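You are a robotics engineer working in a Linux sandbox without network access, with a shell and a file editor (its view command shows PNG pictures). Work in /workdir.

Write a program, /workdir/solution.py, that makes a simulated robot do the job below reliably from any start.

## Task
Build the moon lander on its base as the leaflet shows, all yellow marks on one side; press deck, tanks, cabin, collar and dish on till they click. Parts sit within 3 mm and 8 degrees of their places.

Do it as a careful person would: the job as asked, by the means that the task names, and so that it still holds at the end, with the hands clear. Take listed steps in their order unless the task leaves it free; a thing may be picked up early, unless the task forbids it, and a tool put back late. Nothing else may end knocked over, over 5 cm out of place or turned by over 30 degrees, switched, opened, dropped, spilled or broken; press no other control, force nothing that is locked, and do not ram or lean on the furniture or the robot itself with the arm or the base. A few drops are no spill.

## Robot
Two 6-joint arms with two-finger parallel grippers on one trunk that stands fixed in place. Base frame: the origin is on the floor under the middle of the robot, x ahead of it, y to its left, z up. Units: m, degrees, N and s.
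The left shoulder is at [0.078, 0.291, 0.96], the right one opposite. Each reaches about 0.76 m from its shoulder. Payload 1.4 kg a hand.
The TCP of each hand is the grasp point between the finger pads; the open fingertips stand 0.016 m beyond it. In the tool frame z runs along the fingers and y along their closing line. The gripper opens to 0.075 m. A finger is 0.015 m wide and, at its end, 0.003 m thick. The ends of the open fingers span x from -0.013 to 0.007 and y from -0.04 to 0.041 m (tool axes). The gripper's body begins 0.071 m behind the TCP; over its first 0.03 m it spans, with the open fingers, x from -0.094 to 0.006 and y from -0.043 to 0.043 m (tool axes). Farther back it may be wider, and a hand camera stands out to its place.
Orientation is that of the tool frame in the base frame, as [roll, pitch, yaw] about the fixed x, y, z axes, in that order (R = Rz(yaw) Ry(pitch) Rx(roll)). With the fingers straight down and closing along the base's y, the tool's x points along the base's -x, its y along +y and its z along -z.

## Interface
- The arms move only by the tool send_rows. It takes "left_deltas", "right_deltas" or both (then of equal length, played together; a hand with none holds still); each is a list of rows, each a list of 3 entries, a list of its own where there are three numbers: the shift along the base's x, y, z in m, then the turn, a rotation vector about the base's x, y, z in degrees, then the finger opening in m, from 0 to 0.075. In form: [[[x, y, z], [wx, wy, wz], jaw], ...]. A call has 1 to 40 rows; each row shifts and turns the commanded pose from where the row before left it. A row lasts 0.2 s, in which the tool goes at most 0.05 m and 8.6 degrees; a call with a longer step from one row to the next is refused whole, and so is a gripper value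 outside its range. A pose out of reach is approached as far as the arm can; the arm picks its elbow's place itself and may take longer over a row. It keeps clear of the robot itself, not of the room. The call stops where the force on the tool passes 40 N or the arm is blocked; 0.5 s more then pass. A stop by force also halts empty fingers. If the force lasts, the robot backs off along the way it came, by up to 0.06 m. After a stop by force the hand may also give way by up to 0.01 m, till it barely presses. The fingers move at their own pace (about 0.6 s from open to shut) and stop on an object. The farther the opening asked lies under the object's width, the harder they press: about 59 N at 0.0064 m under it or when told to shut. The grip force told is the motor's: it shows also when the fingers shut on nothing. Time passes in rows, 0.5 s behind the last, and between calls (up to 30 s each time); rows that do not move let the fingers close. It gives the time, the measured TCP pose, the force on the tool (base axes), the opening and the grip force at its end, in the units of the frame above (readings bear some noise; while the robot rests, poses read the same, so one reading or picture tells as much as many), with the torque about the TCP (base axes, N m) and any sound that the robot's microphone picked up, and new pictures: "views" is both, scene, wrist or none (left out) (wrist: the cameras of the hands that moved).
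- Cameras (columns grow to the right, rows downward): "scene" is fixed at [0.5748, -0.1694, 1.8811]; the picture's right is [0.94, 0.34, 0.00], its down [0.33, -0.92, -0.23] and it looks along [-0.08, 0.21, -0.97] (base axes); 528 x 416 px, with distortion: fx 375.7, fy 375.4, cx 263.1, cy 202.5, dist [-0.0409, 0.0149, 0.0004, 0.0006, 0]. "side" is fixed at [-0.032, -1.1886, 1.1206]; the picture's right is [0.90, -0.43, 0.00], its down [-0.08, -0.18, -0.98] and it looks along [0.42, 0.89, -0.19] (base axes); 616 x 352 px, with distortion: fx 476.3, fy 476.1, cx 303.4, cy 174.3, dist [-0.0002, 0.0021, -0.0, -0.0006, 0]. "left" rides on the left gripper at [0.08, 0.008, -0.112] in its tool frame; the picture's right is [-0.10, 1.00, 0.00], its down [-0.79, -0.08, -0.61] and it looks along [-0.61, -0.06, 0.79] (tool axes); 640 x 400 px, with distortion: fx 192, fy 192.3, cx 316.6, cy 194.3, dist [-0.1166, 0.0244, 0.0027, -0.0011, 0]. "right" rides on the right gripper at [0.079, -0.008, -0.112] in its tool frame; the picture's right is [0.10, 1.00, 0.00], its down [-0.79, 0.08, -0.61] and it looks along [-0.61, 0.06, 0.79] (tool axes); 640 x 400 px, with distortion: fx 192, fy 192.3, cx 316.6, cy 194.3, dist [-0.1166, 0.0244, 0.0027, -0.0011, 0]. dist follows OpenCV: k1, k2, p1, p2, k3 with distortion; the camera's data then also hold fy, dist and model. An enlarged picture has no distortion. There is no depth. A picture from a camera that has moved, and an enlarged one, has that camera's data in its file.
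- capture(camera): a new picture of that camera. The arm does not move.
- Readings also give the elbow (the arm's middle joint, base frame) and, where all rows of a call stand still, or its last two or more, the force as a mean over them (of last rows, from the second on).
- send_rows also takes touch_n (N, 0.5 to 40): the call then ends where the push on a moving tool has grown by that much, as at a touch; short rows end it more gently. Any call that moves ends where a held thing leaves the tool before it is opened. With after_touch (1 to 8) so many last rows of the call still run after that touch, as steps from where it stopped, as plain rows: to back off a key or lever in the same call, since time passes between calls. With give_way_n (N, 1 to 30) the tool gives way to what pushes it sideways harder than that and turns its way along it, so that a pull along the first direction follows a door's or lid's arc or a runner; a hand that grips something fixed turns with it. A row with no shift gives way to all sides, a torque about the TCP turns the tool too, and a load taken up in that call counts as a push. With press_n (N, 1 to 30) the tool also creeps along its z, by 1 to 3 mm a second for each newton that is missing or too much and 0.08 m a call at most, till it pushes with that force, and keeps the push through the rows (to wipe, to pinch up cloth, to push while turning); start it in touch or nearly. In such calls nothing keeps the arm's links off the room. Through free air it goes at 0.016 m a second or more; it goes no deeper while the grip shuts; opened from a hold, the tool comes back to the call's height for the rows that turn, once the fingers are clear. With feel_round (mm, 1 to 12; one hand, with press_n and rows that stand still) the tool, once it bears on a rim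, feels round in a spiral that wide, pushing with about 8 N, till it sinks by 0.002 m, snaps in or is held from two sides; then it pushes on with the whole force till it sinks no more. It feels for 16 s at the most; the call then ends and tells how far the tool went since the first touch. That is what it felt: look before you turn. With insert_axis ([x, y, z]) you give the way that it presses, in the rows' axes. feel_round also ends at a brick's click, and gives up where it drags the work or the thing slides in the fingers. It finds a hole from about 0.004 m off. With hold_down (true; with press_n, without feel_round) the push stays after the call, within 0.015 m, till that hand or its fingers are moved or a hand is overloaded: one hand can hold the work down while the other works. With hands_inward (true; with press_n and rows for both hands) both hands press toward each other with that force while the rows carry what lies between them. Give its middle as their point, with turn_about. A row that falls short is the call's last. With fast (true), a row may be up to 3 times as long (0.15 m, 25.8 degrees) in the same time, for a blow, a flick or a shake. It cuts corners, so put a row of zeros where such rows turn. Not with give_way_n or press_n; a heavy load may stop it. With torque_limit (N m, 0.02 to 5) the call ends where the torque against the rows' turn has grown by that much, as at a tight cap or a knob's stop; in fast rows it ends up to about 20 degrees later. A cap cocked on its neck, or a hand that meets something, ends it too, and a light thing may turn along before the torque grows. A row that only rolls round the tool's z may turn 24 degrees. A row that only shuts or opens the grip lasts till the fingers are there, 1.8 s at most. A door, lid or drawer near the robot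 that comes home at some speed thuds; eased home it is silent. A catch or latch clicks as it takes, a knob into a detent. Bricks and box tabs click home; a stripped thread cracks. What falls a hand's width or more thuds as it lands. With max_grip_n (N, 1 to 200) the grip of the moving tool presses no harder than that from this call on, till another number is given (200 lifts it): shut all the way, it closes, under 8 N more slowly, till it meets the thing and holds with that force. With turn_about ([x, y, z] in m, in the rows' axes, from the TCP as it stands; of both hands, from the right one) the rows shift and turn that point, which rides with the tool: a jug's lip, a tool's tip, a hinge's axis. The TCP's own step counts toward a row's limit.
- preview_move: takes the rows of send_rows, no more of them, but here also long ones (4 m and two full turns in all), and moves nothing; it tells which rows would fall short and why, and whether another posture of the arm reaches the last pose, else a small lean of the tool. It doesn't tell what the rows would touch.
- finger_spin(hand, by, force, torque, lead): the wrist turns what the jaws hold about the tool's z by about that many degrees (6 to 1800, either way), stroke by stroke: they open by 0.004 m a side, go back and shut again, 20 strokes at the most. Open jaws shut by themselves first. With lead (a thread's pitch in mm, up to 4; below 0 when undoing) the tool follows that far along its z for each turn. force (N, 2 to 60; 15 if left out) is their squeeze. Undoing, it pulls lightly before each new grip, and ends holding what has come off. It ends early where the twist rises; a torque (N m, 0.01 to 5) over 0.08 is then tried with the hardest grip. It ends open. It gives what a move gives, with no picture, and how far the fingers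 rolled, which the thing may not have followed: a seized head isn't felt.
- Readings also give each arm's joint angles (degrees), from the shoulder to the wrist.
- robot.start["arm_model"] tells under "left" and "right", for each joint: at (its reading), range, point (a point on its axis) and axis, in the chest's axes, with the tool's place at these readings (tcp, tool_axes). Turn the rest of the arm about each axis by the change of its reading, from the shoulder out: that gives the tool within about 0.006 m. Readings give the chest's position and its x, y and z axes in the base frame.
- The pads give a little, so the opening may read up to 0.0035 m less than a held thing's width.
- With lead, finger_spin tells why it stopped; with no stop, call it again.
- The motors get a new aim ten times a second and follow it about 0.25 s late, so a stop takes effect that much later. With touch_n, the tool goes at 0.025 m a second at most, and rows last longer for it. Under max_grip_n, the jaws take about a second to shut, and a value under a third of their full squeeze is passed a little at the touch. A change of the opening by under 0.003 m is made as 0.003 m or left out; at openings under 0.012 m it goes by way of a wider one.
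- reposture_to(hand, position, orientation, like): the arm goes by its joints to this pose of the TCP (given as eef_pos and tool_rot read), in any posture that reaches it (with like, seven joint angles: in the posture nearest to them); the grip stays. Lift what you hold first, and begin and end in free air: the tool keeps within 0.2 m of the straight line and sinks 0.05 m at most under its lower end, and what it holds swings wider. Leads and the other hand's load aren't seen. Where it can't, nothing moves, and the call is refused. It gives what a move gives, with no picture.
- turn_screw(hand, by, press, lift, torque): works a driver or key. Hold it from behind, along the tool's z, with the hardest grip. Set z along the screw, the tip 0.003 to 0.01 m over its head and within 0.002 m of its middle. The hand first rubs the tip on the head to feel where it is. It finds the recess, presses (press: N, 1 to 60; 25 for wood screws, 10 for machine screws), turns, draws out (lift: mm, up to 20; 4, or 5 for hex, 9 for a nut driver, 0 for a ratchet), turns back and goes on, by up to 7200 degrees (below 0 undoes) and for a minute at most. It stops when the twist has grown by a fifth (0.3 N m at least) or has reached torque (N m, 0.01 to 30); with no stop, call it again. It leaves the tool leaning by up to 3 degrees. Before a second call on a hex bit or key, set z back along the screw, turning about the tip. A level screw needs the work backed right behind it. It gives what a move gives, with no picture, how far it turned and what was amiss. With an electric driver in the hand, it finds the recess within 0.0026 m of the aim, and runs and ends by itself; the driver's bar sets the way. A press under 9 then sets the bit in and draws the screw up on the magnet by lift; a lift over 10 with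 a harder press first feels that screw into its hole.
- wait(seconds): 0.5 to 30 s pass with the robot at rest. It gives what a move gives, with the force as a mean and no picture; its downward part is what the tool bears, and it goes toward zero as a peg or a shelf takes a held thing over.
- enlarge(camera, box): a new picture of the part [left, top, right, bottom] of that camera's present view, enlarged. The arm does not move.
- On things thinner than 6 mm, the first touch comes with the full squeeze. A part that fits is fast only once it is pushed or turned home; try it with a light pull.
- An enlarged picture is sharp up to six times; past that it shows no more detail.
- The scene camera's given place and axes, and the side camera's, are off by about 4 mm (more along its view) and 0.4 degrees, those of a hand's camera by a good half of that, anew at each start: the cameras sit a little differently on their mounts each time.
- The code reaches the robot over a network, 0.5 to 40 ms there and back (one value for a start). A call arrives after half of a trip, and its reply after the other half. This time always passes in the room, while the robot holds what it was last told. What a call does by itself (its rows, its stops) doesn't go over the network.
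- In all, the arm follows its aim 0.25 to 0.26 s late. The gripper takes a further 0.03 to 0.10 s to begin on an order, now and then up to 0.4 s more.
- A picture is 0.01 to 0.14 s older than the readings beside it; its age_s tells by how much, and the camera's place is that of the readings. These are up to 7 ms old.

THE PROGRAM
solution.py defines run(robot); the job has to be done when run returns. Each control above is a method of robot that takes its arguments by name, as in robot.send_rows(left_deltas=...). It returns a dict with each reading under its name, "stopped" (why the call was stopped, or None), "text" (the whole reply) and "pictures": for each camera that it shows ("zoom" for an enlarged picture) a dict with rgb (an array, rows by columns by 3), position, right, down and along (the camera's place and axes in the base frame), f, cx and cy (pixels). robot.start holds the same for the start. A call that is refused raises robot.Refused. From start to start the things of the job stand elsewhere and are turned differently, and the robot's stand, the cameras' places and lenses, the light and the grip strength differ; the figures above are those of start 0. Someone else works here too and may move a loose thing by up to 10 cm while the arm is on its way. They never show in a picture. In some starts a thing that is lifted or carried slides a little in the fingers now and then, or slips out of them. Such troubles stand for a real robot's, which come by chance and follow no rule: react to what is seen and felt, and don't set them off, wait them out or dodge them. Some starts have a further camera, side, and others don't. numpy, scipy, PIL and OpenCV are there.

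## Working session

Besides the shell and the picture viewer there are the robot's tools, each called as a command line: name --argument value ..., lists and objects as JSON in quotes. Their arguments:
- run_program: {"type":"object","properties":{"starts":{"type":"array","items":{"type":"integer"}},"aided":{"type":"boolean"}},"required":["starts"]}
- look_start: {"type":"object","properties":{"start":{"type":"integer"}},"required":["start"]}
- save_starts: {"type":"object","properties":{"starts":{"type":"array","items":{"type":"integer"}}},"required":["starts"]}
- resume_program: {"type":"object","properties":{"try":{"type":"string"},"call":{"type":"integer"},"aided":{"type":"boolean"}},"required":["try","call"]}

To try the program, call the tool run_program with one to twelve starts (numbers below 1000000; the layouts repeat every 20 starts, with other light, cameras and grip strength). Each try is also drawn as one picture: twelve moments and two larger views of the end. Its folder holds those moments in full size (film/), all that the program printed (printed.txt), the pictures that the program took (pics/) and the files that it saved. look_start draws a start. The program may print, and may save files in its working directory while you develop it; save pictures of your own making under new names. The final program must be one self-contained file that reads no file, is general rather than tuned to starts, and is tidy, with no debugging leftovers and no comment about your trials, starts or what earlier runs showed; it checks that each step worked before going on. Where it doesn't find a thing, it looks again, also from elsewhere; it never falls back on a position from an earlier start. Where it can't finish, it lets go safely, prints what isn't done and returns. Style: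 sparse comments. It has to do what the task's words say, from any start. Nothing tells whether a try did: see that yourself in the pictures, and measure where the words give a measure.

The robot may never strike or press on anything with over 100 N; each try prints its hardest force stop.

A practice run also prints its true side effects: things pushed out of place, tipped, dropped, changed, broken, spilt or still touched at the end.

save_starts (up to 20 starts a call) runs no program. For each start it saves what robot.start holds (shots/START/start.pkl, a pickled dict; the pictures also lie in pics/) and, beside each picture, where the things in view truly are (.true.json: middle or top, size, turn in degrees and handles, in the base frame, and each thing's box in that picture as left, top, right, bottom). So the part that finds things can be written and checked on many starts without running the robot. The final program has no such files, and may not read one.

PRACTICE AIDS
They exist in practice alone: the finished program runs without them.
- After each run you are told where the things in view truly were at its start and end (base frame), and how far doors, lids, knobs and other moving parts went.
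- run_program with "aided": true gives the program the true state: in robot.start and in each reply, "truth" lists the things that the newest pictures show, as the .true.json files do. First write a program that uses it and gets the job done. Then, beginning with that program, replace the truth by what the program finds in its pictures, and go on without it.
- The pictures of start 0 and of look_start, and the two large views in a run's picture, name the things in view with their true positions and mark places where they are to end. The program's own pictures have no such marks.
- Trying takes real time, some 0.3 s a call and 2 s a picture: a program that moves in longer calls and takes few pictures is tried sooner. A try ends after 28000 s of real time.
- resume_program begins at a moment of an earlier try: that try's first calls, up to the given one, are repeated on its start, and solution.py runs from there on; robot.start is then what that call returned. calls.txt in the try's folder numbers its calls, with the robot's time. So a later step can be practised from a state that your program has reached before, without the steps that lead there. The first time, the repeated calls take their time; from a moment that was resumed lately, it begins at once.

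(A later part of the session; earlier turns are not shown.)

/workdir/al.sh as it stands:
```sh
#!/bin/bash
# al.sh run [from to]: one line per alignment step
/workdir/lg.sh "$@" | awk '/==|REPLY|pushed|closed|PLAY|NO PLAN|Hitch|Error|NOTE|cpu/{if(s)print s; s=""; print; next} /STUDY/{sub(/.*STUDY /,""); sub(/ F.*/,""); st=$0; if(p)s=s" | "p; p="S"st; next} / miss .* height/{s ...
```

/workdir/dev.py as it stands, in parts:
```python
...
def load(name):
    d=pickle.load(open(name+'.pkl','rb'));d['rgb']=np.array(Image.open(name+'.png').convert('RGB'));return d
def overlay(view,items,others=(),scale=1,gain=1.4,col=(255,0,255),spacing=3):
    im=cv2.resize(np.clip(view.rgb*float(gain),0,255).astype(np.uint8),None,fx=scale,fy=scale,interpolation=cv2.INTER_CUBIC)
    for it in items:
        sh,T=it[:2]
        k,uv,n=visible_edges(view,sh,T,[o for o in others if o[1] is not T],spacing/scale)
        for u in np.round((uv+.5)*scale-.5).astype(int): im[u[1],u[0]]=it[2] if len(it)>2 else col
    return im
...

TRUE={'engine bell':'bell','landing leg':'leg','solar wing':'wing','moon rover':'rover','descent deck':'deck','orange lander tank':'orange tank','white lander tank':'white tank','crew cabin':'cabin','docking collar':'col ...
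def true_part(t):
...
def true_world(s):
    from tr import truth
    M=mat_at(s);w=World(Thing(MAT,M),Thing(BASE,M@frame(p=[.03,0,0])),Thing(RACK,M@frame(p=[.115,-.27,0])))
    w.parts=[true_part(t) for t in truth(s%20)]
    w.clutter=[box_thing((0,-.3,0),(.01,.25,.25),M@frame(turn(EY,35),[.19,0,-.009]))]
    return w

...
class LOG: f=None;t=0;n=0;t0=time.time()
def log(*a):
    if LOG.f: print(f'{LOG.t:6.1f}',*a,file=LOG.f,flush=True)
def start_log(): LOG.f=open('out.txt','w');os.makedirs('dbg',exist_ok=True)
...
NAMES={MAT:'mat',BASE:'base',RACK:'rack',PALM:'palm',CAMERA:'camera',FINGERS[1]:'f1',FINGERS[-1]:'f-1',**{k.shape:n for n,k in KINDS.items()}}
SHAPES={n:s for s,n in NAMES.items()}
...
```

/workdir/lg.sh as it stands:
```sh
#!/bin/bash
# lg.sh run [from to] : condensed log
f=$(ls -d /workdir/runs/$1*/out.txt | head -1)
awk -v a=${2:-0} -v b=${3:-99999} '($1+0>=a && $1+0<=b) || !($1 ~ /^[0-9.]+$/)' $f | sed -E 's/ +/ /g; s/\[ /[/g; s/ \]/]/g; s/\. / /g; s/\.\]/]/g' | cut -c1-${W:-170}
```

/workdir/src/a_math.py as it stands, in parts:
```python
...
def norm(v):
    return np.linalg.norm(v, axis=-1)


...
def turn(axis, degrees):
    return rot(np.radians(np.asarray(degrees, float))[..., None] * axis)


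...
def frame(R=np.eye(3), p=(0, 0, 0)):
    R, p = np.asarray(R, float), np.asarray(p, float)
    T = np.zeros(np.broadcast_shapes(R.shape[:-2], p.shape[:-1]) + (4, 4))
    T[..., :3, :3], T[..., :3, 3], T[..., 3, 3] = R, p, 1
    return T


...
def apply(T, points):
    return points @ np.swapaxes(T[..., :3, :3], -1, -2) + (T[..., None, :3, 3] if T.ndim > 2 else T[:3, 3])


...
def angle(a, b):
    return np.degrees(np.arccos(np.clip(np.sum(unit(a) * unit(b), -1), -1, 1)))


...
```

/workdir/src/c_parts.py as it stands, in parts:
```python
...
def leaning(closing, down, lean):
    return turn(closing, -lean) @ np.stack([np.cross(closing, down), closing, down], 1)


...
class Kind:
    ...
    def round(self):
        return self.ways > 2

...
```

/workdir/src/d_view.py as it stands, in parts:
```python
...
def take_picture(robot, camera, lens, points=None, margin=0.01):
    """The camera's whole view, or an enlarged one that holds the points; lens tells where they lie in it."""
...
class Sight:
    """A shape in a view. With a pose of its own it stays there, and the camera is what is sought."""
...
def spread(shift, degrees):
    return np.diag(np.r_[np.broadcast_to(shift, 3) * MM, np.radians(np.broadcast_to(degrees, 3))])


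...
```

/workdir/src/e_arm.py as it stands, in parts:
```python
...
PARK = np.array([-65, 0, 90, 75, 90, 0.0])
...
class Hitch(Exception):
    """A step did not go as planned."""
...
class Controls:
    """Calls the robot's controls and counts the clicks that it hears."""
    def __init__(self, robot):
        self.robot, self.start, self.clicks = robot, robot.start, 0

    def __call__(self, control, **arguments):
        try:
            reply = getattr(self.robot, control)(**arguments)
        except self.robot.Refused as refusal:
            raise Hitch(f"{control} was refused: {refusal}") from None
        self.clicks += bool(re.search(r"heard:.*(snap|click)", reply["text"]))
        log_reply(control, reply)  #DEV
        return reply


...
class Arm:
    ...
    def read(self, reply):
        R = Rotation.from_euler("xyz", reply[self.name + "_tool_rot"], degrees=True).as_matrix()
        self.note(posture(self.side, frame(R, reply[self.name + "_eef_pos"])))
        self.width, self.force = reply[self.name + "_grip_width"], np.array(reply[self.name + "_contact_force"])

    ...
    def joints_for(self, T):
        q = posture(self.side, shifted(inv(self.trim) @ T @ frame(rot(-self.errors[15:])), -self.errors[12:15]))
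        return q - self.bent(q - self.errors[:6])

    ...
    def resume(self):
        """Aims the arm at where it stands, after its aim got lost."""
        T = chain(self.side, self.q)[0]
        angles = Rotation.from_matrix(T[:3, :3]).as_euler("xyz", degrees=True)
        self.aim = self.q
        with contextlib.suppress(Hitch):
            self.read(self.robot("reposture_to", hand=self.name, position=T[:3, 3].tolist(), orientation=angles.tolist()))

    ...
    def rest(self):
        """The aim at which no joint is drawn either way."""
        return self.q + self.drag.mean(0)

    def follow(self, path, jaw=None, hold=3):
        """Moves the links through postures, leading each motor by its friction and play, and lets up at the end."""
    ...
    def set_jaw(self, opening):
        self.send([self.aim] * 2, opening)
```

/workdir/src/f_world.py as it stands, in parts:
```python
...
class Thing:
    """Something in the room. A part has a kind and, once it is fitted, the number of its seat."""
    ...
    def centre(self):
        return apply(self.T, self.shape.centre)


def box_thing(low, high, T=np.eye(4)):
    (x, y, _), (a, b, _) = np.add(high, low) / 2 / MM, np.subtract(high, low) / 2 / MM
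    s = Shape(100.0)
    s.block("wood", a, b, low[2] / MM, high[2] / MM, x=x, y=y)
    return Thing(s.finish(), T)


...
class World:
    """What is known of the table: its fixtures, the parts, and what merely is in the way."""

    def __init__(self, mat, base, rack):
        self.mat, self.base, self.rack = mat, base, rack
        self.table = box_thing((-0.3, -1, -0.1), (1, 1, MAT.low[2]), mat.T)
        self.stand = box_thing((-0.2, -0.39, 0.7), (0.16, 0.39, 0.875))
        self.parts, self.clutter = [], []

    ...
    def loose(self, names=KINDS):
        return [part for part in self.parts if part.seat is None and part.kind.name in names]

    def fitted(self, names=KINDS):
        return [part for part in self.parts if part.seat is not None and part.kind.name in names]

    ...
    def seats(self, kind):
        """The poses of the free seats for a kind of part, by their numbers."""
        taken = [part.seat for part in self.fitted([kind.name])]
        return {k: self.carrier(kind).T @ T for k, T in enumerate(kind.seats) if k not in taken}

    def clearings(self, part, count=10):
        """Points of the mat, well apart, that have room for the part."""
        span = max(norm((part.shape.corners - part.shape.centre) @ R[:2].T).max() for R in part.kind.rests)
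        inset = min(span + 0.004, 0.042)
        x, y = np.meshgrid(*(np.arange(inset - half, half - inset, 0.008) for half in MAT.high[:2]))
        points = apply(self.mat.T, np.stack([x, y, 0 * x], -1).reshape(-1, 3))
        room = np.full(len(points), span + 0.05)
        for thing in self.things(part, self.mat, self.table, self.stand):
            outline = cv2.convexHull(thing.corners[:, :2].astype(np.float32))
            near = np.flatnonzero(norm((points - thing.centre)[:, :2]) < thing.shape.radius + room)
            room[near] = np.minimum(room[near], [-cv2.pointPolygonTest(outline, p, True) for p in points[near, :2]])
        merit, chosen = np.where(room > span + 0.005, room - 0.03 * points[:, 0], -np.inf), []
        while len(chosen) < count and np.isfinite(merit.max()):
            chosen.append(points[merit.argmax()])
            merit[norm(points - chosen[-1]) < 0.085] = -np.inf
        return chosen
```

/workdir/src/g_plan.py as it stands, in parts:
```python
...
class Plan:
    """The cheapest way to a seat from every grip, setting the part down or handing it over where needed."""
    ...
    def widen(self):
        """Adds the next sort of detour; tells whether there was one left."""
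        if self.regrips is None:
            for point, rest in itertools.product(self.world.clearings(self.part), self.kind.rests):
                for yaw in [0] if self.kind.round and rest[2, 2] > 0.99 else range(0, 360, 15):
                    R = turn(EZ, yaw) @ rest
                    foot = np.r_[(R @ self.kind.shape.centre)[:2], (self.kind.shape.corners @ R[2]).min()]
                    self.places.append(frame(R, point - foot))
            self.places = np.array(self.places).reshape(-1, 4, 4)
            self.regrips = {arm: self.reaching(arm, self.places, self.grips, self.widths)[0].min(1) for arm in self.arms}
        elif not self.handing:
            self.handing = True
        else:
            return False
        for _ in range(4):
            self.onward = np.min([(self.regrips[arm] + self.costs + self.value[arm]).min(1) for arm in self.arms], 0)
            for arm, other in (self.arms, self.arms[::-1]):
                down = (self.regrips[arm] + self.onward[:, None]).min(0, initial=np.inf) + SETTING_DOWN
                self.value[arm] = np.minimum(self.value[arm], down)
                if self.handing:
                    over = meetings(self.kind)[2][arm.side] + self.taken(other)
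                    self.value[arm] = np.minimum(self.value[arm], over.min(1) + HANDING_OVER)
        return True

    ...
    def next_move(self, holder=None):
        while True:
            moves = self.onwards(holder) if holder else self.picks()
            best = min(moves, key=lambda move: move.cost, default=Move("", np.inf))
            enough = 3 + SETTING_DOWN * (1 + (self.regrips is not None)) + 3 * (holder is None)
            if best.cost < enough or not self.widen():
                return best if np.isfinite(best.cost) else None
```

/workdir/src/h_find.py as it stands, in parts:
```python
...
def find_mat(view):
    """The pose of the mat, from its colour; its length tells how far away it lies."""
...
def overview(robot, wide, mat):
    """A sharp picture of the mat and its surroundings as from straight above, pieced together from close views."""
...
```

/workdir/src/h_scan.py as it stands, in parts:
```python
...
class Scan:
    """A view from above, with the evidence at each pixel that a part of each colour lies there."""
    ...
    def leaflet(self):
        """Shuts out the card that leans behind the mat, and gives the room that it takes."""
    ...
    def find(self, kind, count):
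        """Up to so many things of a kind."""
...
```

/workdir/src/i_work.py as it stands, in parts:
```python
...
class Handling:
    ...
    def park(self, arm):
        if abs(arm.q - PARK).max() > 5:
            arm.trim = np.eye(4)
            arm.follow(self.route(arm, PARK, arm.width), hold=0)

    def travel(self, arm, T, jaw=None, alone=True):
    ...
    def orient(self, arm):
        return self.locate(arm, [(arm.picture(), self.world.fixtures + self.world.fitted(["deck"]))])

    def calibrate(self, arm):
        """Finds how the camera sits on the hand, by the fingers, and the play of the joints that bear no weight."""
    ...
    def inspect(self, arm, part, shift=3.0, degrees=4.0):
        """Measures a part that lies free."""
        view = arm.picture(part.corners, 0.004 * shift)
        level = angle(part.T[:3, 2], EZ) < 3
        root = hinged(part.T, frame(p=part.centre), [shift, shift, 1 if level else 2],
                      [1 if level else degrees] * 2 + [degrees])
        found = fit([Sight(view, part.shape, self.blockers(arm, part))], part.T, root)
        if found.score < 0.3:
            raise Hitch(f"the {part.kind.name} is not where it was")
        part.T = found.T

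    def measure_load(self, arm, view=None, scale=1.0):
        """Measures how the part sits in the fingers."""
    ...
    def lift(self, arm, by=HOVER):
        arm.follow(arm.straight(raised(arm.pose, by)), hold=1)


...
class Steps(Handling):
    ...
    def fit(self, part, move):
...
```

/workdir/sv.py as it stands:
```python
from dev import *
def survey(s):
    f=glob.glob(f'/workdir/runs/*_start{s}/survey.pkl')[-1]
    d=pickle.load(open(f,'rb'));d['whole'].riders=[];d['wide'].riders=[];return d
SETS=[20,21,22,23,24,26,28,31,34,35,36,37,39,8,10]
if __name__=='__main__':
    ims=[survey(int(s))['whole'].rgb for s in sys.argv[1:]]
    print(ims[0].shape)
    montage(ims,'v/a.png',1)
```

```bash
cd /workdir; python - <<'E'
import re
p='src/g_plan.py';s=open(p).read()
s=s.replace('''            for point, rest in itertools.product(self.world.clearings(self.part), self.kind.rests):
                for yaw in [0] if self.kind.round and rest[2, 2] > 0.99 else range(0, 360, 15):
                    R = turn(EZ, yaw) @ rest
                    foot = np.r_[(R @ self.kind.shape.centre)[:2], (self.kind.shape.corners @ R[2]).min()]
                    self.places.append(frame(R, point - foot))
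''','''            for point, yaw in itertools.product(self.world.clearings(self.part), range(0, 360, 360 if self.kind.round else 15)):
                R = turn(EZ, yaw) @ self.kind.rests[0]
                foot = np.r_[(R @ self.kind.shape.centre)[:2], (self.kind.shape.corners @ R[2]).min()]
                self.places.append(frame(R, point - foot))
''')
open(p,'w').write(s)
p='src/f_world.py';s=open(p).read()
s=s.replace('''max(norm((part.shape.corners - part.shape.centre) @ R[:2].T).max() for R in part.kind.rests)''','''norm((part.shape.corners - part.shape.centre) @ part.kind.rests[0][:2].T).max()''')
open(p,'w').write(s)
E
cat > p3.py <<'E'
from sv import *
class R_: pass
def found_world(s):
    w=true_world(s);M=survey(s)['mat'];w2=World(Thing(MAT,M),Thing(BASE,M@frame(p=[.03,0,0])),Thing(RACK,M@frame(p=[.115,-.27,0])))
    w2.clutter=[box_thing((0,-.3,0),(.01,.25,.25),M@frame(turn(EY,35),[.2,0,-.009]))]
    w2.parts=[Thing(KINDS[n].shape,T,KINDS[n]) for n,T in pickle.load(open(f'v/parts{s}.pkl','rb'))];return w2
def sim(s,only=None):
    w=found_world(s);r=R_();r.start=pickle.load(open(f'shots/{s%20}/start.pkl','rb'));arms=[Arm(r,h) for h in HANDS];out=[]
    for step in STEPS:
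        for part in sorted(w.loose(step),key=lambda p:-p.centre[2]):
            t0=time.process_time();holder=None;txt=[];seat=None;tl=angle(part.T[:3,2],EZ)
            if not only or part.kind.name in only:
              P=Plan(w,arms,part,[])
              for n in range(8):
                m=P.next_move(holder)
                if m is None: txt.append(f'NONE@{part.centre.round(2)}');break
                T=m.T@m.grip.T;lean=angle(T[:3,2],-EZ)
                txt.append(f"{m.verb[0]}{m.arm.name[0].upper()}"+(f"{m.cost:.0f}" if n==0 or m.verb=='fit' else '')+(f"/{lean:.0f}" if m.verb=='fit' else ''))
                if m.verb=='fit': seat=m.seat;break
                part.T=m.T
                if m.verb=='set down': holder=None
                else: holder=m.arm;holder.grip=m.grip
              if len(txt)!=2 or m is None or m.cost>2: out.append(f"{part.kind.name[:2]}{tl:.0f}:{'-'.join(txt)}"+(f"({time.process_time()-t0:.0f}s)" if time.process_time()-t0>4 else ''))
            S=w.seats(part.kind);seat=list(S)[0] if seat is None else seat;part.T=S[seat];part.seat=seat
    print(s,w.base.T[:2,3].round(2),' '.join(out),flush=True)
if __name__=='__main__':
  for s in eval(sys.argv[1]): sim(s,sys.argv[2:])
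E
time (python p3.py "SETS[:8]" > o1.txt & python p3.py "SETS[8:]" > o2.txt; wait); cat o1.txt o2.txt; head -5 runs/012_start8/calls.txt; tail -2 runs/012_start8/calls.txt
```

```text
20 [0.54 0.1 ] le91:pR8-sR-pR-fR0/50 le91:pR11-sR-pL-fL0/50 le92:pR7-hL-fL0/29(9s) le98:pR6-hL-fL0/23 or91:NONE@[0.69 0.47 0.74](6s)
21 [ 0.5  -0.04] le92:pR10-sR-pR-fR0/50 le91:pR10-sR-pL-fL0/50 le91:pR7-hL-fL0/40 le92:pR8-hL-fL0/29 wi0:pR5-sR-pL-fL0/29
22 [0.6  0.04] le91:pR9-sR-pR-fR0/50 le92:pR10-sR-pL-fL0/50 le92:pR8-hL-fL0/45 wi0:pL8-hR-fR1/90 wi0:pR8-hL-fL1/90
23 [ 0.6  -0.01] le91:pR10-sR-pR-fR0/50 le92:pR9-hL-fL0/40 le91:pR12-hL-fL0/50 le92:pR13-hL-hR-fR0/50 ca11:pL4-sL-pL-fL0/40 wi0:pR8-hL-fL1/90 wi0:pL8-hR-fR1/90
24 [0.6 0.1] le93:pR9-sR-pR-fR0/50 le93:pR9-sR-pL-fL0/50 le98:pR9-hL-fL0/50 or92:pL9-hR-fR0/45 wi0:pL8-hR-fR1/90 wi0:pL8-hR-fR1/90
26 [ 0.54 -0.1 ] le91:pR10-hL-fL0/50 le91:pR9-sR-pL-fL0/50 le92:pR8-hL-fL0/50 wh93:pL8-hR-fR0/23(7s)
28 [ 0.45 -0.  ] le92:pR13-hL-fL1/16 le92:pR8-hL-fL0/23
31 [0.5 0.1] le65:NONE@[ 0.57 -0.24  0.75] le92:pR6-hL-fL0/23 le92:pR6-hL-fL0/23 ca13:pL5-sL-pL-fL0/16 wi0:pR6-sR-pL-fL0/23
34 [0.51 0.12] le76:pR8-hL-fL0/23(9s) le94:pR11-sR-pL-fL0/50 le91:pR6-hL-fL0/16 le96:pR7-hL-fL0/23
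35 [ 0.45 -0.05] le94:NONE@[ 0.51 -0.24  0.76] le91:pR9-sR-pR-fR0/50 le92:pR7-hL-fL0/40 le78:pR8-hL-fL0/29
36 [0.61 0.  ] le92:pR7-hL-fL0/29 le92:pR14-hL-fL0/45 le85:pR10-hL-fL0/50 ca12:NONE@[0.74 0.37 0.77](17s) wi0:pR8-hL-fL1/90 wi0:pR8-hL-fL1/90
37 [ 0.46 -0.  ] le94:pL11-sL-pL-fL0/50 le91:pR13-hL-fL0/23 le92:pR6-hL-fL1/16 le92:pR6-hL-fL0/23
39 [ 0.5  -0.11] le91:pR9-sR-pL-fL0/50 or93:pL8-hR-fR0/23(6s) wi0:pR6-sR-pR-fR0/23
8 [ 0.45 -0.  ] le91:pR13-hL-fL0/23 le89:pR12-sR-pL-hR-fR0/23
10 [0.55 0.01] le91:pR9-sR-pR-fR0/50 le91:pR10-sR-pL-fL0/50 le92:pR7-hL-fL0/40 wi0:pR6-sR-pL-fL0/45 wi0:pR4-fR2/20
1 0.8 s reposture_to
2 4.3 s send_rows
3 5.1 s reposture_to
4 8.5 s send_rows
5 8.6 s capture
320 394.6 s capture
321 394.8 s enlarge
real	1m34.441s
user	2m58.020s
sys	0m2.138s
```

```bash
cd /workdir; cat > src/j_job.py <<'E'


# ---------------------------------------------------------------- the job

SEARCH_ORDER = ("deck", "cabin", "wing", "bell", "dish", "orange tank", "white tank", "rover", "collar", "leg")


class Job(Steps):
    """Works through the leaflet, and gets over what goes wrong."""

    def __init__(self, robot):
        super().__init__(robot)
        self.plan, self.failed, self.moves = None, [], 0

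    @property
    def holder(self):
        return next((arm for arm in self.arms if arm.part), None)

    def survey(self):
        """Finds the loose parts from above; the first time, the fixtures too."""
        wide = take_picture(self.robot, "scene", None)
        world = self.world or World(Thing(MAT, find_mat(wide)))
        whole = overview(self.robot, wide, world.mat.T)
        whole.T = fit([Sight(whole, MAT, [], world.mat.T)], whole.T, spread(6, 0.4)).T
        if not self.world:
            scan = Scan(whole, world, world.fixtures)
            scan.leaflet()
            found = [scan.find(kind, 1) for kind in FIXTURES]
            if not all(found):
                raise Hitch("the base and the rack are not both in view")
            world.base, world.rack = (Thing(thing.shape, thing.T) for thing, in found)
        scan = Scan(whole, world, world.fixtures + world.fitted())
        world.clutter = scan.leaflet()
        world.parts = world.fitted() + [arm.part for arm in self.arms if arm.part]
        for name in SEARCH_ORDER:
            world.parts += scan.find(KINDS[name], len(KINDS[name].seats) - sum(p.kind.name == name for p in world.parts))
        self.world, self.plan = world, None
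        log_survey(whole, world)  #DEV

    def look_around(self):
        for arm in self.arms:
            self.park(arm)
        self.survey()

    def begin(self):
        for arm in self.arms:
            arm.resume()
            arm.follow([PARK], 0.05, hold=0)
        self.survey()
        for arm in self.arms:
            above = apply(self.world.mat.T, np.array([-0.03, -0.16 * arm.side, 0.13]))
            self.travel(arm, frame(leaning(turn(EZ, 15 * arm.side) @ EY, -EZ, 20), above), 0.05)
            self.calibrate(arm)
            self.orient(arm)

    def next_move(self, names):
        """Goes on with the part in hand, or else with the uppermost part of the step that can be got at."""
        holder = self.holder
        if holder:
            if not self.plan or self.plan.part is not holder.part:
                self.plan = Plan(self.world, self.arms, holder.part, self.failed)
            move = self.plan.next_move(holder)
            if not move:
                raise Hitch(f"there is no way on with the {holder.part.kind.name}")
            return move
        if self.plan and self.plan.part.seat is None:
            move = self.plan.next_move()
            if move:
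                return move
        for part in sorted(self.world.loose(names), key=lambda part: -part.centre[2]):
            self.plan = Plan(self.world, self.arms, part, self.failed)
            move = self.plan.next_move()
            if move:
                return move
        raise Hitch(f"no {' or '.join(names)} can be got at")

    def advance(self, names):
        move = self.next_move(names)
        part = self.plan.part
        log("==", part.kind.name, move.verb, move.arm.name, round(move.cost, 1), "q", np.round(move.arm.joints_for(move.T @ move.grip.T)), "grip", np.round(move.grip.T[:3, 3] / MM), np.round(move.grip.T[:3, 2], 1), np.round(move.grip.T[:3, 1], 1), "call", self.robot.calls)  #DEV
        try:
            getattr(self, move.verb.replace(" ", "_"))(part, move)
        except Hitch:
            self.failed.append((move.verb, move.arm, move.T @ move.grip.T))
            raise

    def recover(self):
        """Gets the hands clear, and finds out what they hold and where everything lies."""
        for arm in self.arms:
            if arm.part and arm.width < max(arm.grip.width - 0.0045, 0.0007):
                arm.part = arm.grip = None
            if not arm.part and arm.jaw < arm.width + 0.002:
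                arm.set_jaw(arm.width + 0.008)
            if abs(arm.q - PARK).max() > 5:
                with contextlib.suppress(Hitch):
                    self.lift(arm)
        if self.holder:
            try:
                return self.measure_load(self.holder)
            except Hitch:
                pass
        self.look_around()

    def build(self):
        for names in STEPS:
            while len(self.world.fitted(names)) < sum(len(KINDS[name].seats) for name in names):
                checkpoint(self)  #DEV
                self.moves += 1
                if self.moves > 150:
                    raise Hitch("too many attempts")
                try:
                    self.advance(names)
                except Hitch as hitch:
                    print("Trying again:", hitch)
                    log_hitch(self)  #DEV
                    self.recover()
        for arm in self.arms:
            self.park(arm)


def run(robot):
    job = Job(robot)
    job.begin()
    job.build()
E
python - <<'E'
p='src/f_world.py';s=open(p).read()
s=s.replace('''    def __init__(self, mat, base, rack):
        self.mat, self.base, self.rack = mat, base, rack
''','''    def __init__(self, mat, base=None, rack=None):
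        self.mat, self.base, self.rack = mat, base, rack
''')
open(p,'w').write(s)
p='src/e_arm.py';s=open(p).read()
s=s.replace('''        self.robot, self.start, self.clicks = robot, robot.start, 0
''','''        self.robot, self.start, self.clicks = robot, robot.start, 0
        self.calls = 0  #DEV
''')
s=s.replace('''    def __call__(self, control, **arguments):
        try:
''','''    def __call__(self, control, **arguments):
        self.calls += 1  #DEV
        try:
''')
open(p,'w').write(s)
p='src/i_work.py';s=open(p).read()
s=s.replace('''        level = angle(part.T[:3, 2], EZ) < 3
''','''        level = angle(part.T[:3, 2], EZ) < 3 and part.kind.name != "leg"
''')
open(p,'w').write(s)
E
cat >> dev.py <<'E'

import traceback
class _P(pickle.Pickler):
    def persistent_id(s,o):
        if isinstance(o,Shape) and o in NAMES: return ('s',NAMES[o])
        if isinstance(o,Kind): return ('k',o.name)
        if isinstance(o,Controls): return ('c','')
        if isinstance(o,Plan): return ('n','')
def checkpoint(job):
    if LOG.f:
        for a in job.arms: a.lens.rgb=None;a.lens.blurs={}
        _P(open(f'dbg/state{job.robot.calls}.pkl','wb')).dump(job)
def restore(robot,path):
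    C=Controls(robot) if robot else None
    class U(pickle.Unpickler):
        def persistent_load(s,i): return SHAPES[i[1]] if i[0]=='s' else {**KINDS,**{k.name:k for k in FIXTURES}}[i[1]] if i[0]=='k' else C if i[0]=='c' else None
    job=U(open(glob.glob(path)[0],'rb')).load()
    if C: C.calls=int(path.split('state')[-1][:-4])
    return job
class Abort(Exception): pass
def log_hitch(job):
    log('HITCH',' < '.join(f'{f.name}' for f in traceback.extract_tb(sys.exc_info()[2])[::-1]),sys.exc_info()[1]);LOG.h=getattr(LOG,'h',0)+1
    if LOG.h>=getattr(LOG,'maxh',6): raise Abort()
def log_survey(whole,w):
    if LOG.f:
        log('NOTE survey',len(w.loose()),'loose',[(p.kind.name,round(float(p.score),2)) for p in w.loose() if getattr(p,'score',9)<1.15]);whole.blurs={}
        cv2.imwrite(f'dbg/survey{int(LOG.t)}.jpg',overlay(whole,[(p.shape,p.T) for p in w.parts],[(t.shape,t.T,0) for t in (w.rack,w.base)],gain=1.1)[...,::-1]);whole.blurs={}
        _P(open(f'dbg/survey{int(LOG.t)}.pkl','wb')).dump(whole)
def dev_run(robot,state=None,maxh=6):
    import resource
    start_log();LOG.maxh=maxh
    try:
        if state: restore(robot,f'/workdir/runs/{state[0]}*/dbg/state{state[1]}.pkl').build()
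        else: run(robot)
    except Exception: log(traceback.format_exc())
    log('cpu',round(time.process_time()),'real',round(time.time()-LOG.t0),'MB',resource.getrusage(0).ru_maxrss//1024)
E
cat > solution.py <<'E'
import sys; sys.path.insert(0,'/workdir')
import dev
def run(robot): dev.dev_run(robot,maxh=3)
E
sed -i 's/|NO PLAN|/|NO PLAN|HITCH|/' al.sh
python -c "import dev"
```

```text
(no output)
```

run_program --starts '[28,21,22]'

```text
start 28: the program ran to its end; ended at 555 s after 425 calls; force stops 0; side effects: lander leg3 is still touched; picture: runs/014_start28/film.png
truly, at the start (base frame, m): engine bell middle [0.281, 0.077, 0.766], turned 78.0 degrees; landing leg middle [0.513, -0.228, 0.783], turned -120.0 degrees; landing leg middle [0.386, -0.255, 0.758], turned -79.0 degrees; landing leg middle [0.515, -0.294, 0.783], turned -180.0 degrees; landing leg middle [0.514, -0.384, 0.754], turned -122.0 degrees; solar wing middle [0.417, -0.17, 0.756], turned -80.0 degrees; solar wing middle [0.292, -0.024, 0.756], turned 122.0 degrees; moon rover middle [0.31, -0.278, 0.758], turned -42.0 degrees; descent deck middle [0.485, 0.195, 0.774], turned -90.0 degrees; orange lander tank middle [0.4, 0.376, 0.763], turned -49.0 degrees; orange lander tank middle [0.319, 0.263, 0.763], turned 124.0 degrees; white lander tank middle [0.346, 0.45, 0.754], turned 3.0 degrees; white lander tank middle [0.29, 0.217, 0.763], turned 167.0 degrees; crew cabin middle [0.589, 0.447, 0.763], turned -5.0 degrees; docking collar middle [0.324, -0.356, 0.759], turned 15.0 degrees; dish antenna middle [0.39, -0.396, 0.761], turned -141.0 degrees
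truly, at the end (base frame, m): engine bell middle [0.451, 0.0, 0.79], turned 165.0 degrees; landing leg middle [0.399, 0.05, 0.799], turned 136.0 degrees; landing leg middle [0.501, -0.051, 0.799], turned -46.0 degrees; landing leg middle [0.399, -0.05, 0.799], turned -135.0 degrees; landing leg middle [0.5, 0.052, 0.8], turned 45.0 degrees; solar wing middle [0.417, -0.17, 0.756], turned -80.0 degrees; solar wing middle [0.292, -0.024, 0.756], turned 122.0 degrees; moon rover middle [0.373, 0.0, 0.774], turned -90.0 degrees; descent deck middle [0.45, 0.0, 0.833], turned -90.0 degrees; orange lander tank middle [0.4, 0.376, 0.763], turned -49.0 degrees; orange lander tank middle [0.319, 0.263, 0.763], turned 124.0 degrees; white lander tank middle [0.346, 0.45, 0.754], turned 3.0 degrees; white lander tank middle [0.29, 0.217, 0.763], turned 167.0 degrees; crew cabin middle [0.589, 0.447, 0.763], turned -5.0 degrees; docking collar middle [0.324, -0.356, 0.759], turned 15.0 degrees; dish antenna middle [0.39, -0.396, 0.761], turned -141.0 degrees
Trying again: the left arm was stopped
Trying again: the leg is not seen in the hand
Trying again: the leg is not seen in the hand

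start 21: the program ran to its end; ended at 511 s after 400 calls; force stops 0; side effects: lander leg3 is still touched; picture: runs/014_start21/film.png
truly, at the start (base frame, m): engine bell middle [0.347, 0.05, 0.766], turned 9.0 degrees; landing leg middle [0.555, -0.252, 0.758], turned -144.0 degrees; landing leg middle [0.582, -0.46, 0.754], turned 174.0 degrees; landing leg middle [0.415, -0.346, 0.758], turned 31.0 degrees; landing leg middle [0.353, -0.305, 0.758], turned -69.0 degrees; solar wing middle [0.441, -0.212, 0.756], turned -138.0 degrees; solar wing middle [0.337, -0.225, 0.756], turned -112.0 degrees; moon rover middle [0.348, -0.405, 0.758], turned -57.0 degrees; descent deck middle [0.535, 0.145, 0.774], turned -90.0 degrees; orange lander tank middle [0.491, 0.388, 0.754], turned 39.0 degrees; orange lander tank middle [0.32, 0.207, 0.763], turned -66.0 degrees; white lander tank middle [0.556, 0.266, 0.763], turned -86.0 degrees; white lander tank middle [0.41, 0.213, 0.763], turned -176.0 degrees; crew cabin middle [0.58, 0.376, 0.77], turned -105.0 degrees; docking collar middle [0.48, -0.458, 0.756], turned 68.0 degrees; dish antenna middle [0.52, -0.301, 0.761], turned 4.0 degrees
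truly, at the end (base frame, m): engine bell middle [0.5, -0.05, 0.79], turned -19.0 degrees; landing leg middle [0.45, 0.001, 0.799], turned 132.0 degrees; landing leg middle [0.582, -0.46, 0.754], turned 174.0 degrees; landing leg middle [0.551, 0.001, 0.799], turned 46.0 degrees; landing leg middle [0.551, -0.101, 0.799], turned -45.0 degrees; solar wing middle [0.441, -0.212, 0.756], turned -138.0 degrees; solar wing middle [0.337, -0.225, 0.756], turned -112.0 degrees; moon rover middle [0.423, -0.051, 0.774], turned -91.0 degrees; descent deck middle [0.5, -0.05, 0.833], turned -90.0 degrees; orange lander tank middle [0.491, 0.388, 0.754], turned 39.0 degrees; orange lander tank middle [0.32, 0.207, 0.763], turned -66.0 degrees; white lander tank middle [0.556, 0.266, 0.763], turned -86.0 degrees; white lander tank middle [0.41, 0.213, 0.763], turned -176.0 degrees; crew cabin middle [0.58, 0.376, 0.77], turned -105.0 degrees; docking collar middle [0.48, -0.458, 0.756], turned 68.0 degrees; dish antenna middle [0.52, -0.301, 0.761], turned 4.0 degrees
Trying again: the leg is not seen in the hand
Trying again: the leg is not seen in the hand
Trying again: the leg is not seen in the hand

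start 22: the program ran to its end; ended at 454 s after 384 calls; force stops 0; side effects: lander leg3 is still touched; picture: runs/014_start22/film.png
truly, at the start (base frame, m): engine bell middle [0.422, 0.117, 0.766], turned 92.0 degrees; landing leg middle [0.665, -0.148, 0.783], turned -180.0 degrees; landing leg middle [0.654, -0.206, 0.758], turned -151.0 degrees; landing leg middle [0.602, -0.311, 0.758], turned -84.0 degrees; landing leg middle [0.456, -0.241, 0.758], turned 72.0 degrees; solar wing middle [0.534, -0.095, 0.756], turned -17.0 degrees; solar wing middle [0.429, -0.038, 0.756], turned 87.0 degrees; moon rover middle [0.467, -0.309, 0.758], turned 17.0 degrees; descent deck middle [0.635, 0.245, 0.774], turned -90.0 degrees; orange lander tank middle [0.608, 0.422, 0.763], turned 8.0 degrees; orange lander tank middle [0.515, 0.263, 0.763], turned 1.0 degrees; white lander tank middle [0.414, 0.44, 0.763], turned 107.0 degrees; white lander tank middle [0.411, 0.269, 0.763], turned 100.0 degrees; crew cabin middle [0.469, 0.357, 0.772], turned -155.0 degrees; docking collar middle [0.54, -0.216, 0.759], turned -129.0 degrees; dish antenna middle [0.548, -0.343, 0.761], turned 120.0 degrees
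truly, at the end (base frame, m): engine bell middle [0.6, 0.051, 0.79], turned -160.0 degrees; landing leg middle [0.55, 0.0, 0.799], turned -135.0 degrees; landing leg middle [0.654, -0.206, 0.758], turned -151.0 degrees; landing leg middle [0.602, -0.311, 0.758], turned -84.0 degrees; landing leg middle [0.558, 0.107, 0.823], turned 136.0 degrees; solar wing middle [0.535, -0.094, 0.756], turned -17.0 degrees; solar wing middle [0.429, -0.038, 0.756], turned 87.0 degrees; moon rover middle [0.524, 0.051, 0.774], turned 89.0 degrees; descent deck middle [0.601, 0.051, 0.833], turned -90.0 degrees; orange lander tank middle [0.608, 0.422, 0.763], turned 8.0 degrees; orange lander tank middle [0.515, 0.263, 0.763], turned 1.0 degrees; white lander tank middle [0.414, 0.44, 0.763], turned 107.0 degrees; white lander tank middle [0.411, 0.269, 0.763], turned 100.0 degrees; crew cabin middle [0.469, 0.357, 0.772], turned -155.0 degrees; docking collar middle [0.54, -0.216, 0.759], turned -129.0 degrees; dish antenna middle [0.548, -0.343, 0.761], turned 120.0 degrees
Trying again: the leg does not find its peg
Trying again: the leg does not find its peg
Trying again: the leg does not find its peg
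```

```bash
cd /workdir; for s in 28 21; do echo "#### $s"; WW=420 ./al.sh 014_start$s | sed -n '/== leg/,$p' | grep -v '^  File\|^    ' ; done
```

```text
#### 28
 245.9 == leg pick right 0.8 q [-1 37 91 27 87 7] grip [5 -0 20] [-0.4 0 -0.9] [-0 -1 0] call 208
 262.8 closed on 15.3 of 15.7
 264.5 == leg fit right 1.0 q [35 30 101 26 84 -1] grip [5 0 19] [-0.4 -0 -0.9] [0 -1 0] call 219
 | [-7.56 -3.32] h24.2 t0.9 | [3.28 -3] h9.9 t0.3 | [1.67 -1.28] h9.8 t0.7 | [-0.13 -1.16] h8.3 t0.9 | [2.91 2.51] h13.2 t1.4 | [-0.7 -0.17] h8.7 t1.2
 279.8 NOTE sunk aside 0.8 above -8.8
 281.9 pushed 4 F [-2.3 -1.6 6]
 | S[0.74 -0.33 0.84] [-0.5 -2 1.2] | S[0.61 -0.3 0.69] [-0.5 -2 1.1]
 286.7 == leg pick right 0.9 q [9 45 77 47 74 -46] grip [4 -0 20] [-0.3 0 -1] [-0 -1 -0] call 241
 297.6 closed on 15.3 of 15.7
 299.3 == leg fit right 1.2 q [45 51 63 64 104 97] grip [4 0 19] [-0.3 -0 -1] [-0 -1 0] call 252
 | [-11.9 -3.14] h21.0 t1.2 | [0.18 -2.5] h8.0 t0.6 | [3.48 0.89] h16.4 t1.0 | [0.43 0.24] h10.7 t0.4
 315.3 NOTE sunk aside 0.4 above -7.5
 317.4 pushed 4 F [-3.6 -4.2 4.5]
 | S[-0.19 0.39 2.13] [2.3 -0.5 -0.2] | S[-0.31 0.39 0.17] [2.7 -0.6 -0.5]
 322.4 == leg pick right 12.9 q [4 29 119 24 89 19] grip [24 11 -10] [0 -1 -0.1] [-0.9 0 -0.3] call 270
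 338.4 closed on 4.8 of 5.9
 340.1 == leg hand over left 6.2 q [45 -5 119 30 78 -111] grip [-5 0 20] [0.4 0 -0.9] [0 1 0] call 281
 385.6 closed on 15.3 of 15.7
 393.8 == leg fit left 0.4 q [36 57 54 48 85 -7] grip [-7 -0 20] [0.4 -0 -0.9] [0 1 0] call 305
 | [-6.74 1.25] h33.6 t1.1 | [-1.26 1.89] h10.8 t0.6 | [-2.98 -1.57] h12.7 t1.0 | [2.14 1.62] h13.2 t1.4 | [-2.58 0.49] h1.6 t0.3 | [1.33 1.53] h5.7 t0.3 | [-0.78 -0.96] h5.8 t0.6 | [0.52 0.39] h5.7 t1.1
 415.9 NOTE sunk aside 0.5 above 0.3
 | S[0.18 0.44 9.94] [0.5 0.1 0.6]
 417.8 NOTE sunk aside 0.6 above -7.7
 419.9 pushed 4 F [-2.9 1.6 5.2]
 | S[-0.35 0.44 1.87] [0.5 0.4 0.3] | S[-0.28 0.44 0.55] [0.4 0 0.1]
 424.9 == leg pick right 8.1 q [-20 54 75 40 80 39] grip [31 11 -31] [0 -1 -0.1] [-0.9 0 -0.3] call 333
 449.2 closed on 2.7 of 4.1
 451.0 == leg hand over left 6.3 q [40 -11 149 -23 65 -105] grip [-7 0 20] [0.6 0 -0.8] [0 1 0] call 347
 484.7 closed on 15.3 of 15.7
 493.1 == leg fit left 0.5 q [39 59 53 67 127 85] grip [-8 -0 19] [0.6 0 -0.8] [-0 1 0] call 369
 | [-7.36 -1.86] h36.9 t1.7 | [-0.61 2.59] h10.2 t1.6 | [-2.26 -2.5] h10.0 t1.8 | [0.73 2.54] h9.6 t1.8 | [-1.17 -0.79] h9.5 t1.8 | [1.45 2.29] h10.2 t1.8 | [-0.41 -0.73] h10.2 t1.9
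 516.9 NOTE sunk aside 0.7 above 1.1
 | S[-0.51 -0.5 10.68] [0.8 -2.3 -0.2]
 518.9 NOTE sunk aside 0.6 above 1.0
 | S[-0.38 -0.51 10.6] [0.7 -2.7 -0.2]
 520.8 NOTE sunk aside 0.6 above 1.0
 | S[-0.33 -0.55 10.59] [0.7 -2.8 -0.1] | [-0.28 -0.45] h7.9 t1.8
 526.0 NOTE sunk aside 0.6 above 1.1
 | S[-0.29 -0.52 10.66] [0.8 -2.2 -0.3]
 527.9 HITCH measure_load < study < engage < fit < advance < build the leg is not seen in the hand
 531.0 == leg fit left 2.1 q [39 58 54 68 126 83] grip [-9 -0 20] [0.6 0 -0.8] [-0 1 0] call 400
 | [-3.87 4.98] h19.2 t0.8 | [-2.06 1.86] h0.9 t1.5 | [-0.86 0.54] h3.1 t1.1 | [1.88 -1.56] h7.3 t0.4 | [-0.92 0.47] h3.3 t1.4
 542.3 NOTE sunk aside 0.2 above 0.8
 | S[0.1 -0.22 10.44] [1.2 -0.3 1]
 544.2 NOTE sunk aside 0.3 above 1.1
 | S[-0.24 -0.21 10.74] [1.2 2.1 1.2]
 546.1 NOTE sunk aside 0.3 above 1.2
 | S[-0.12 -0.29 10.76] [1.4 2.2 1.3] | [-0.3 0.58] h5.9 t1.0
 551.1 NOTE sunk aside 0.6 above 0.7
 | S[0.61 0.09 10.31] [2 -1.3 -0.1]
 553.1 NOTE sunk aside 0.8 above 0.7
 | S[0.79 0 10.33] [2.1 -1.4 -0.1]
 555.0 HITCH measure_load < study < engage < fit < advance < build the leg is not seen in the hand
 raise Hitch(f"the {part.kind.name} is not seen in the hand")
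dev.Hitch: the leg is not seen in the hand
 555.0 cpu 77 real 929 MB 460

#### 21
 199.6 == leg pick right 9.8 q [11 56 70 51 89 -99] grip [25 11 -13] [-0 -1 0.1] [0.9 0 0.3] call 190
 222.3 closed on 5.0 of 5.9
 224.0 == leg set down right 9.5 q [-28 26 125 24 95 77] grip [25 10 -13] [-0 -1 0.1] [0.9 0 0.3] call 201
 244.0 == leg pick right 3.9 q [-48 58 89 63 66 30] grip [0 12 22] [-0 -0.8 -0.6] [1 -0 0] call 210
 259.1 closed on 14.6 of 15.7
 260.9 == leg fit right 0.0 q [34 24 121 -16 83 -9] grip [-1 21 22] [0 -0.7 -0.7] [1 -0 0] call 223
 | [-12.29 -4.27] h8.0 t2.3 | [-4.58 -2.85] h-2.4 t2.1 | [-2.4 -2.32] h8.0 t0.3 | [-2.31 -2.27] h0.2 t0.8 | [-0.63 -1.43] h3.2 t0.4 | [-0.95 1.2] h5.1 t0.5 | [-1.11 1.01] h5.1 t0.6 | [-1 0.17] h5.2 t0.8
 286.3 NOTE sunk aside 0.7 above 0.7
 | S[0.62 -0.39 10.3] [-0.9 0 0.7]
 288.2 NOTE sunk aside 2.2 above -3.8
 | S[0.29 -2.13 5.82] [-1.7 0.1 1.1] | [1.44 1.56] h11.0 t4.1 | [-0.14 -3.09] h4.1 t1.3 | [0.01 -0.67] h6.2 t0.9
 296.9 NOTE sunk aside 1.4 above -5.2
 299.1 pushed 4 F [-0.9 -0.4 4.4]
 | S[0.2 -1.37 4.41] [1.2 -0.5 -0.6] | S[0.24 -1.03 -0.2] [1.5 -0.5 -0.9]
 303.9 == leg pick right 10.3 q [-4 33 113 33 85 -110] grip [24 11 -10] [0 -1 -0.1] [-0.9 0 -0.3] call 260
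 315.8 closed on 5.0 of 5.9
 317.5 == leg set down right 9.2 q [55 67 47 56 94 25] grip [24 12 -10] [0 -1 -0.1] [-0.9 -0 -0.3] call 269
 332.7 == leg pick left 4.7 q [61 47 111 39 130 -70] grip [0 12 22] [-0 -0.8 -0.6] [1 -0 0] call 277
 354.7 closed on 14.8 of 15.7
 356.4 == leg fit left 0.0 q [32 42 92 -2 83 -11] grip [-1 13 23] [0.1 -0.8 -0.6] [1 0 0.1] call 289
 | [-4.31 0.29] h30.5 t0.8 | [-1.88 1.65] h9.8 t0.3 | [-2.01 1.9] h5.3 t0.3 | [-1.53 1.63] h6.6 t0.3 | [-0.88 1.24] h7.9 t0.3 | [-0.66 0.96] h8.6 t0.4 | [-0.58 0.22] h9.2 t0.7
 377.8 NOTE sunk aside 1.0 above -6.1
 379.9 pushed 4 F [-4.1 1.2 6.4]
 | S[-0.21 0.98 3.46] [1.6 0.2 -1.1] | S[-0.11 0.93 0.09] [1.8 0.3 -0.4]
 384.5 == leg pick right 6.6 q [-2 22 130 17 90 -7] grip [24 11 -10] [0 -1 -0.1] [-0.9 0 -0.3] call 313
 413.5 closed on 4.9 of 5.9
 415.2 == leg hand over left 6.3 q [43 -8 146 -22 71 -103] grip [-7 0 20] [0.6 0 -0.8] [0 1 0] call 325
 444.1 closed on 15.1 of 15.7
 452.9 == leg fit left 0.2 q [37 61 52 31 86 -5] grip [-8 -0 20] [0.6 0 -0.8] [-0 1 -0] call 345
 | [-4.44 3.79] h28.2 t0.4 | [-2.07 0.17] h13.1 t0.4 | [-1.68 0.04] h8.8 t1.0 | [-1.27 0.65] h8.9 t1.5 | [-1.27 0.68] h8.9 t1.6 | [-1.11 0.56] h7.7 t1.6 | [-0.61 0.11] h9.0 t1.7
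 473.7 HITCH measure_load < study < engage < fit < advance < build the leg is not seen in the hand
 476.8 == leg fit left 2.2 q [38 61 51 32 86 -6] grip [-8 -0 20] [0.6 0 -0.8] [-0 1 -0] call 365
 | [-4.3 3.17] h16.0 t0.7 | [-1.56 1.02] h5.8 t0.7 | [0.4 -0.61] h10.5 t0.3
 485.3 NOTE sunk aside 2.4 above 1.6
 | S[2.4 0.13 11.18] [0.3 0.4 0.1] | [1.32 -1.23] h8.0 t1.2 | [-1.04 0.69] h1.7 t1.3 | [0.54 -0.57] h6.0 t1.4
 493.9 NOTE sunk aside 2.6 above 1.5
 | S[2.56 0.19 11.14] [0.6 0.4 1.2] | [1.26 -1.17] h7.0 t1.7 | [0.35 -0.43] h4.1 t1.5
 500.6 NOTE sunk aside 0.3 above 0.2
 | S[0.26 -0.09 9.81] [0.8 0.7 1.2]
 502.5 HITCH measure_load < study < engage < fit < advance < build the leg is not seen in the hand
 505.4 == leg fit left 4.2 q [38 61 50 33 86 -6] grip [-8 -0 20] [0.6 0 -0.8] [-0 1 0] call 393
 | [-3.94 3.41] h19.5 t0.7 | [0.24 0.43] h0.6 t0.6
 511.3 HITCH measure_load < study < engage < fit < advance < build the leg is not seen in the hand
 raise Hitch(f"the {part.kind.name} is not seen in the hand")
dev.Hitch: the leg is not seen in the hand
 511.3 cpu 64 real 818 MB 460
```

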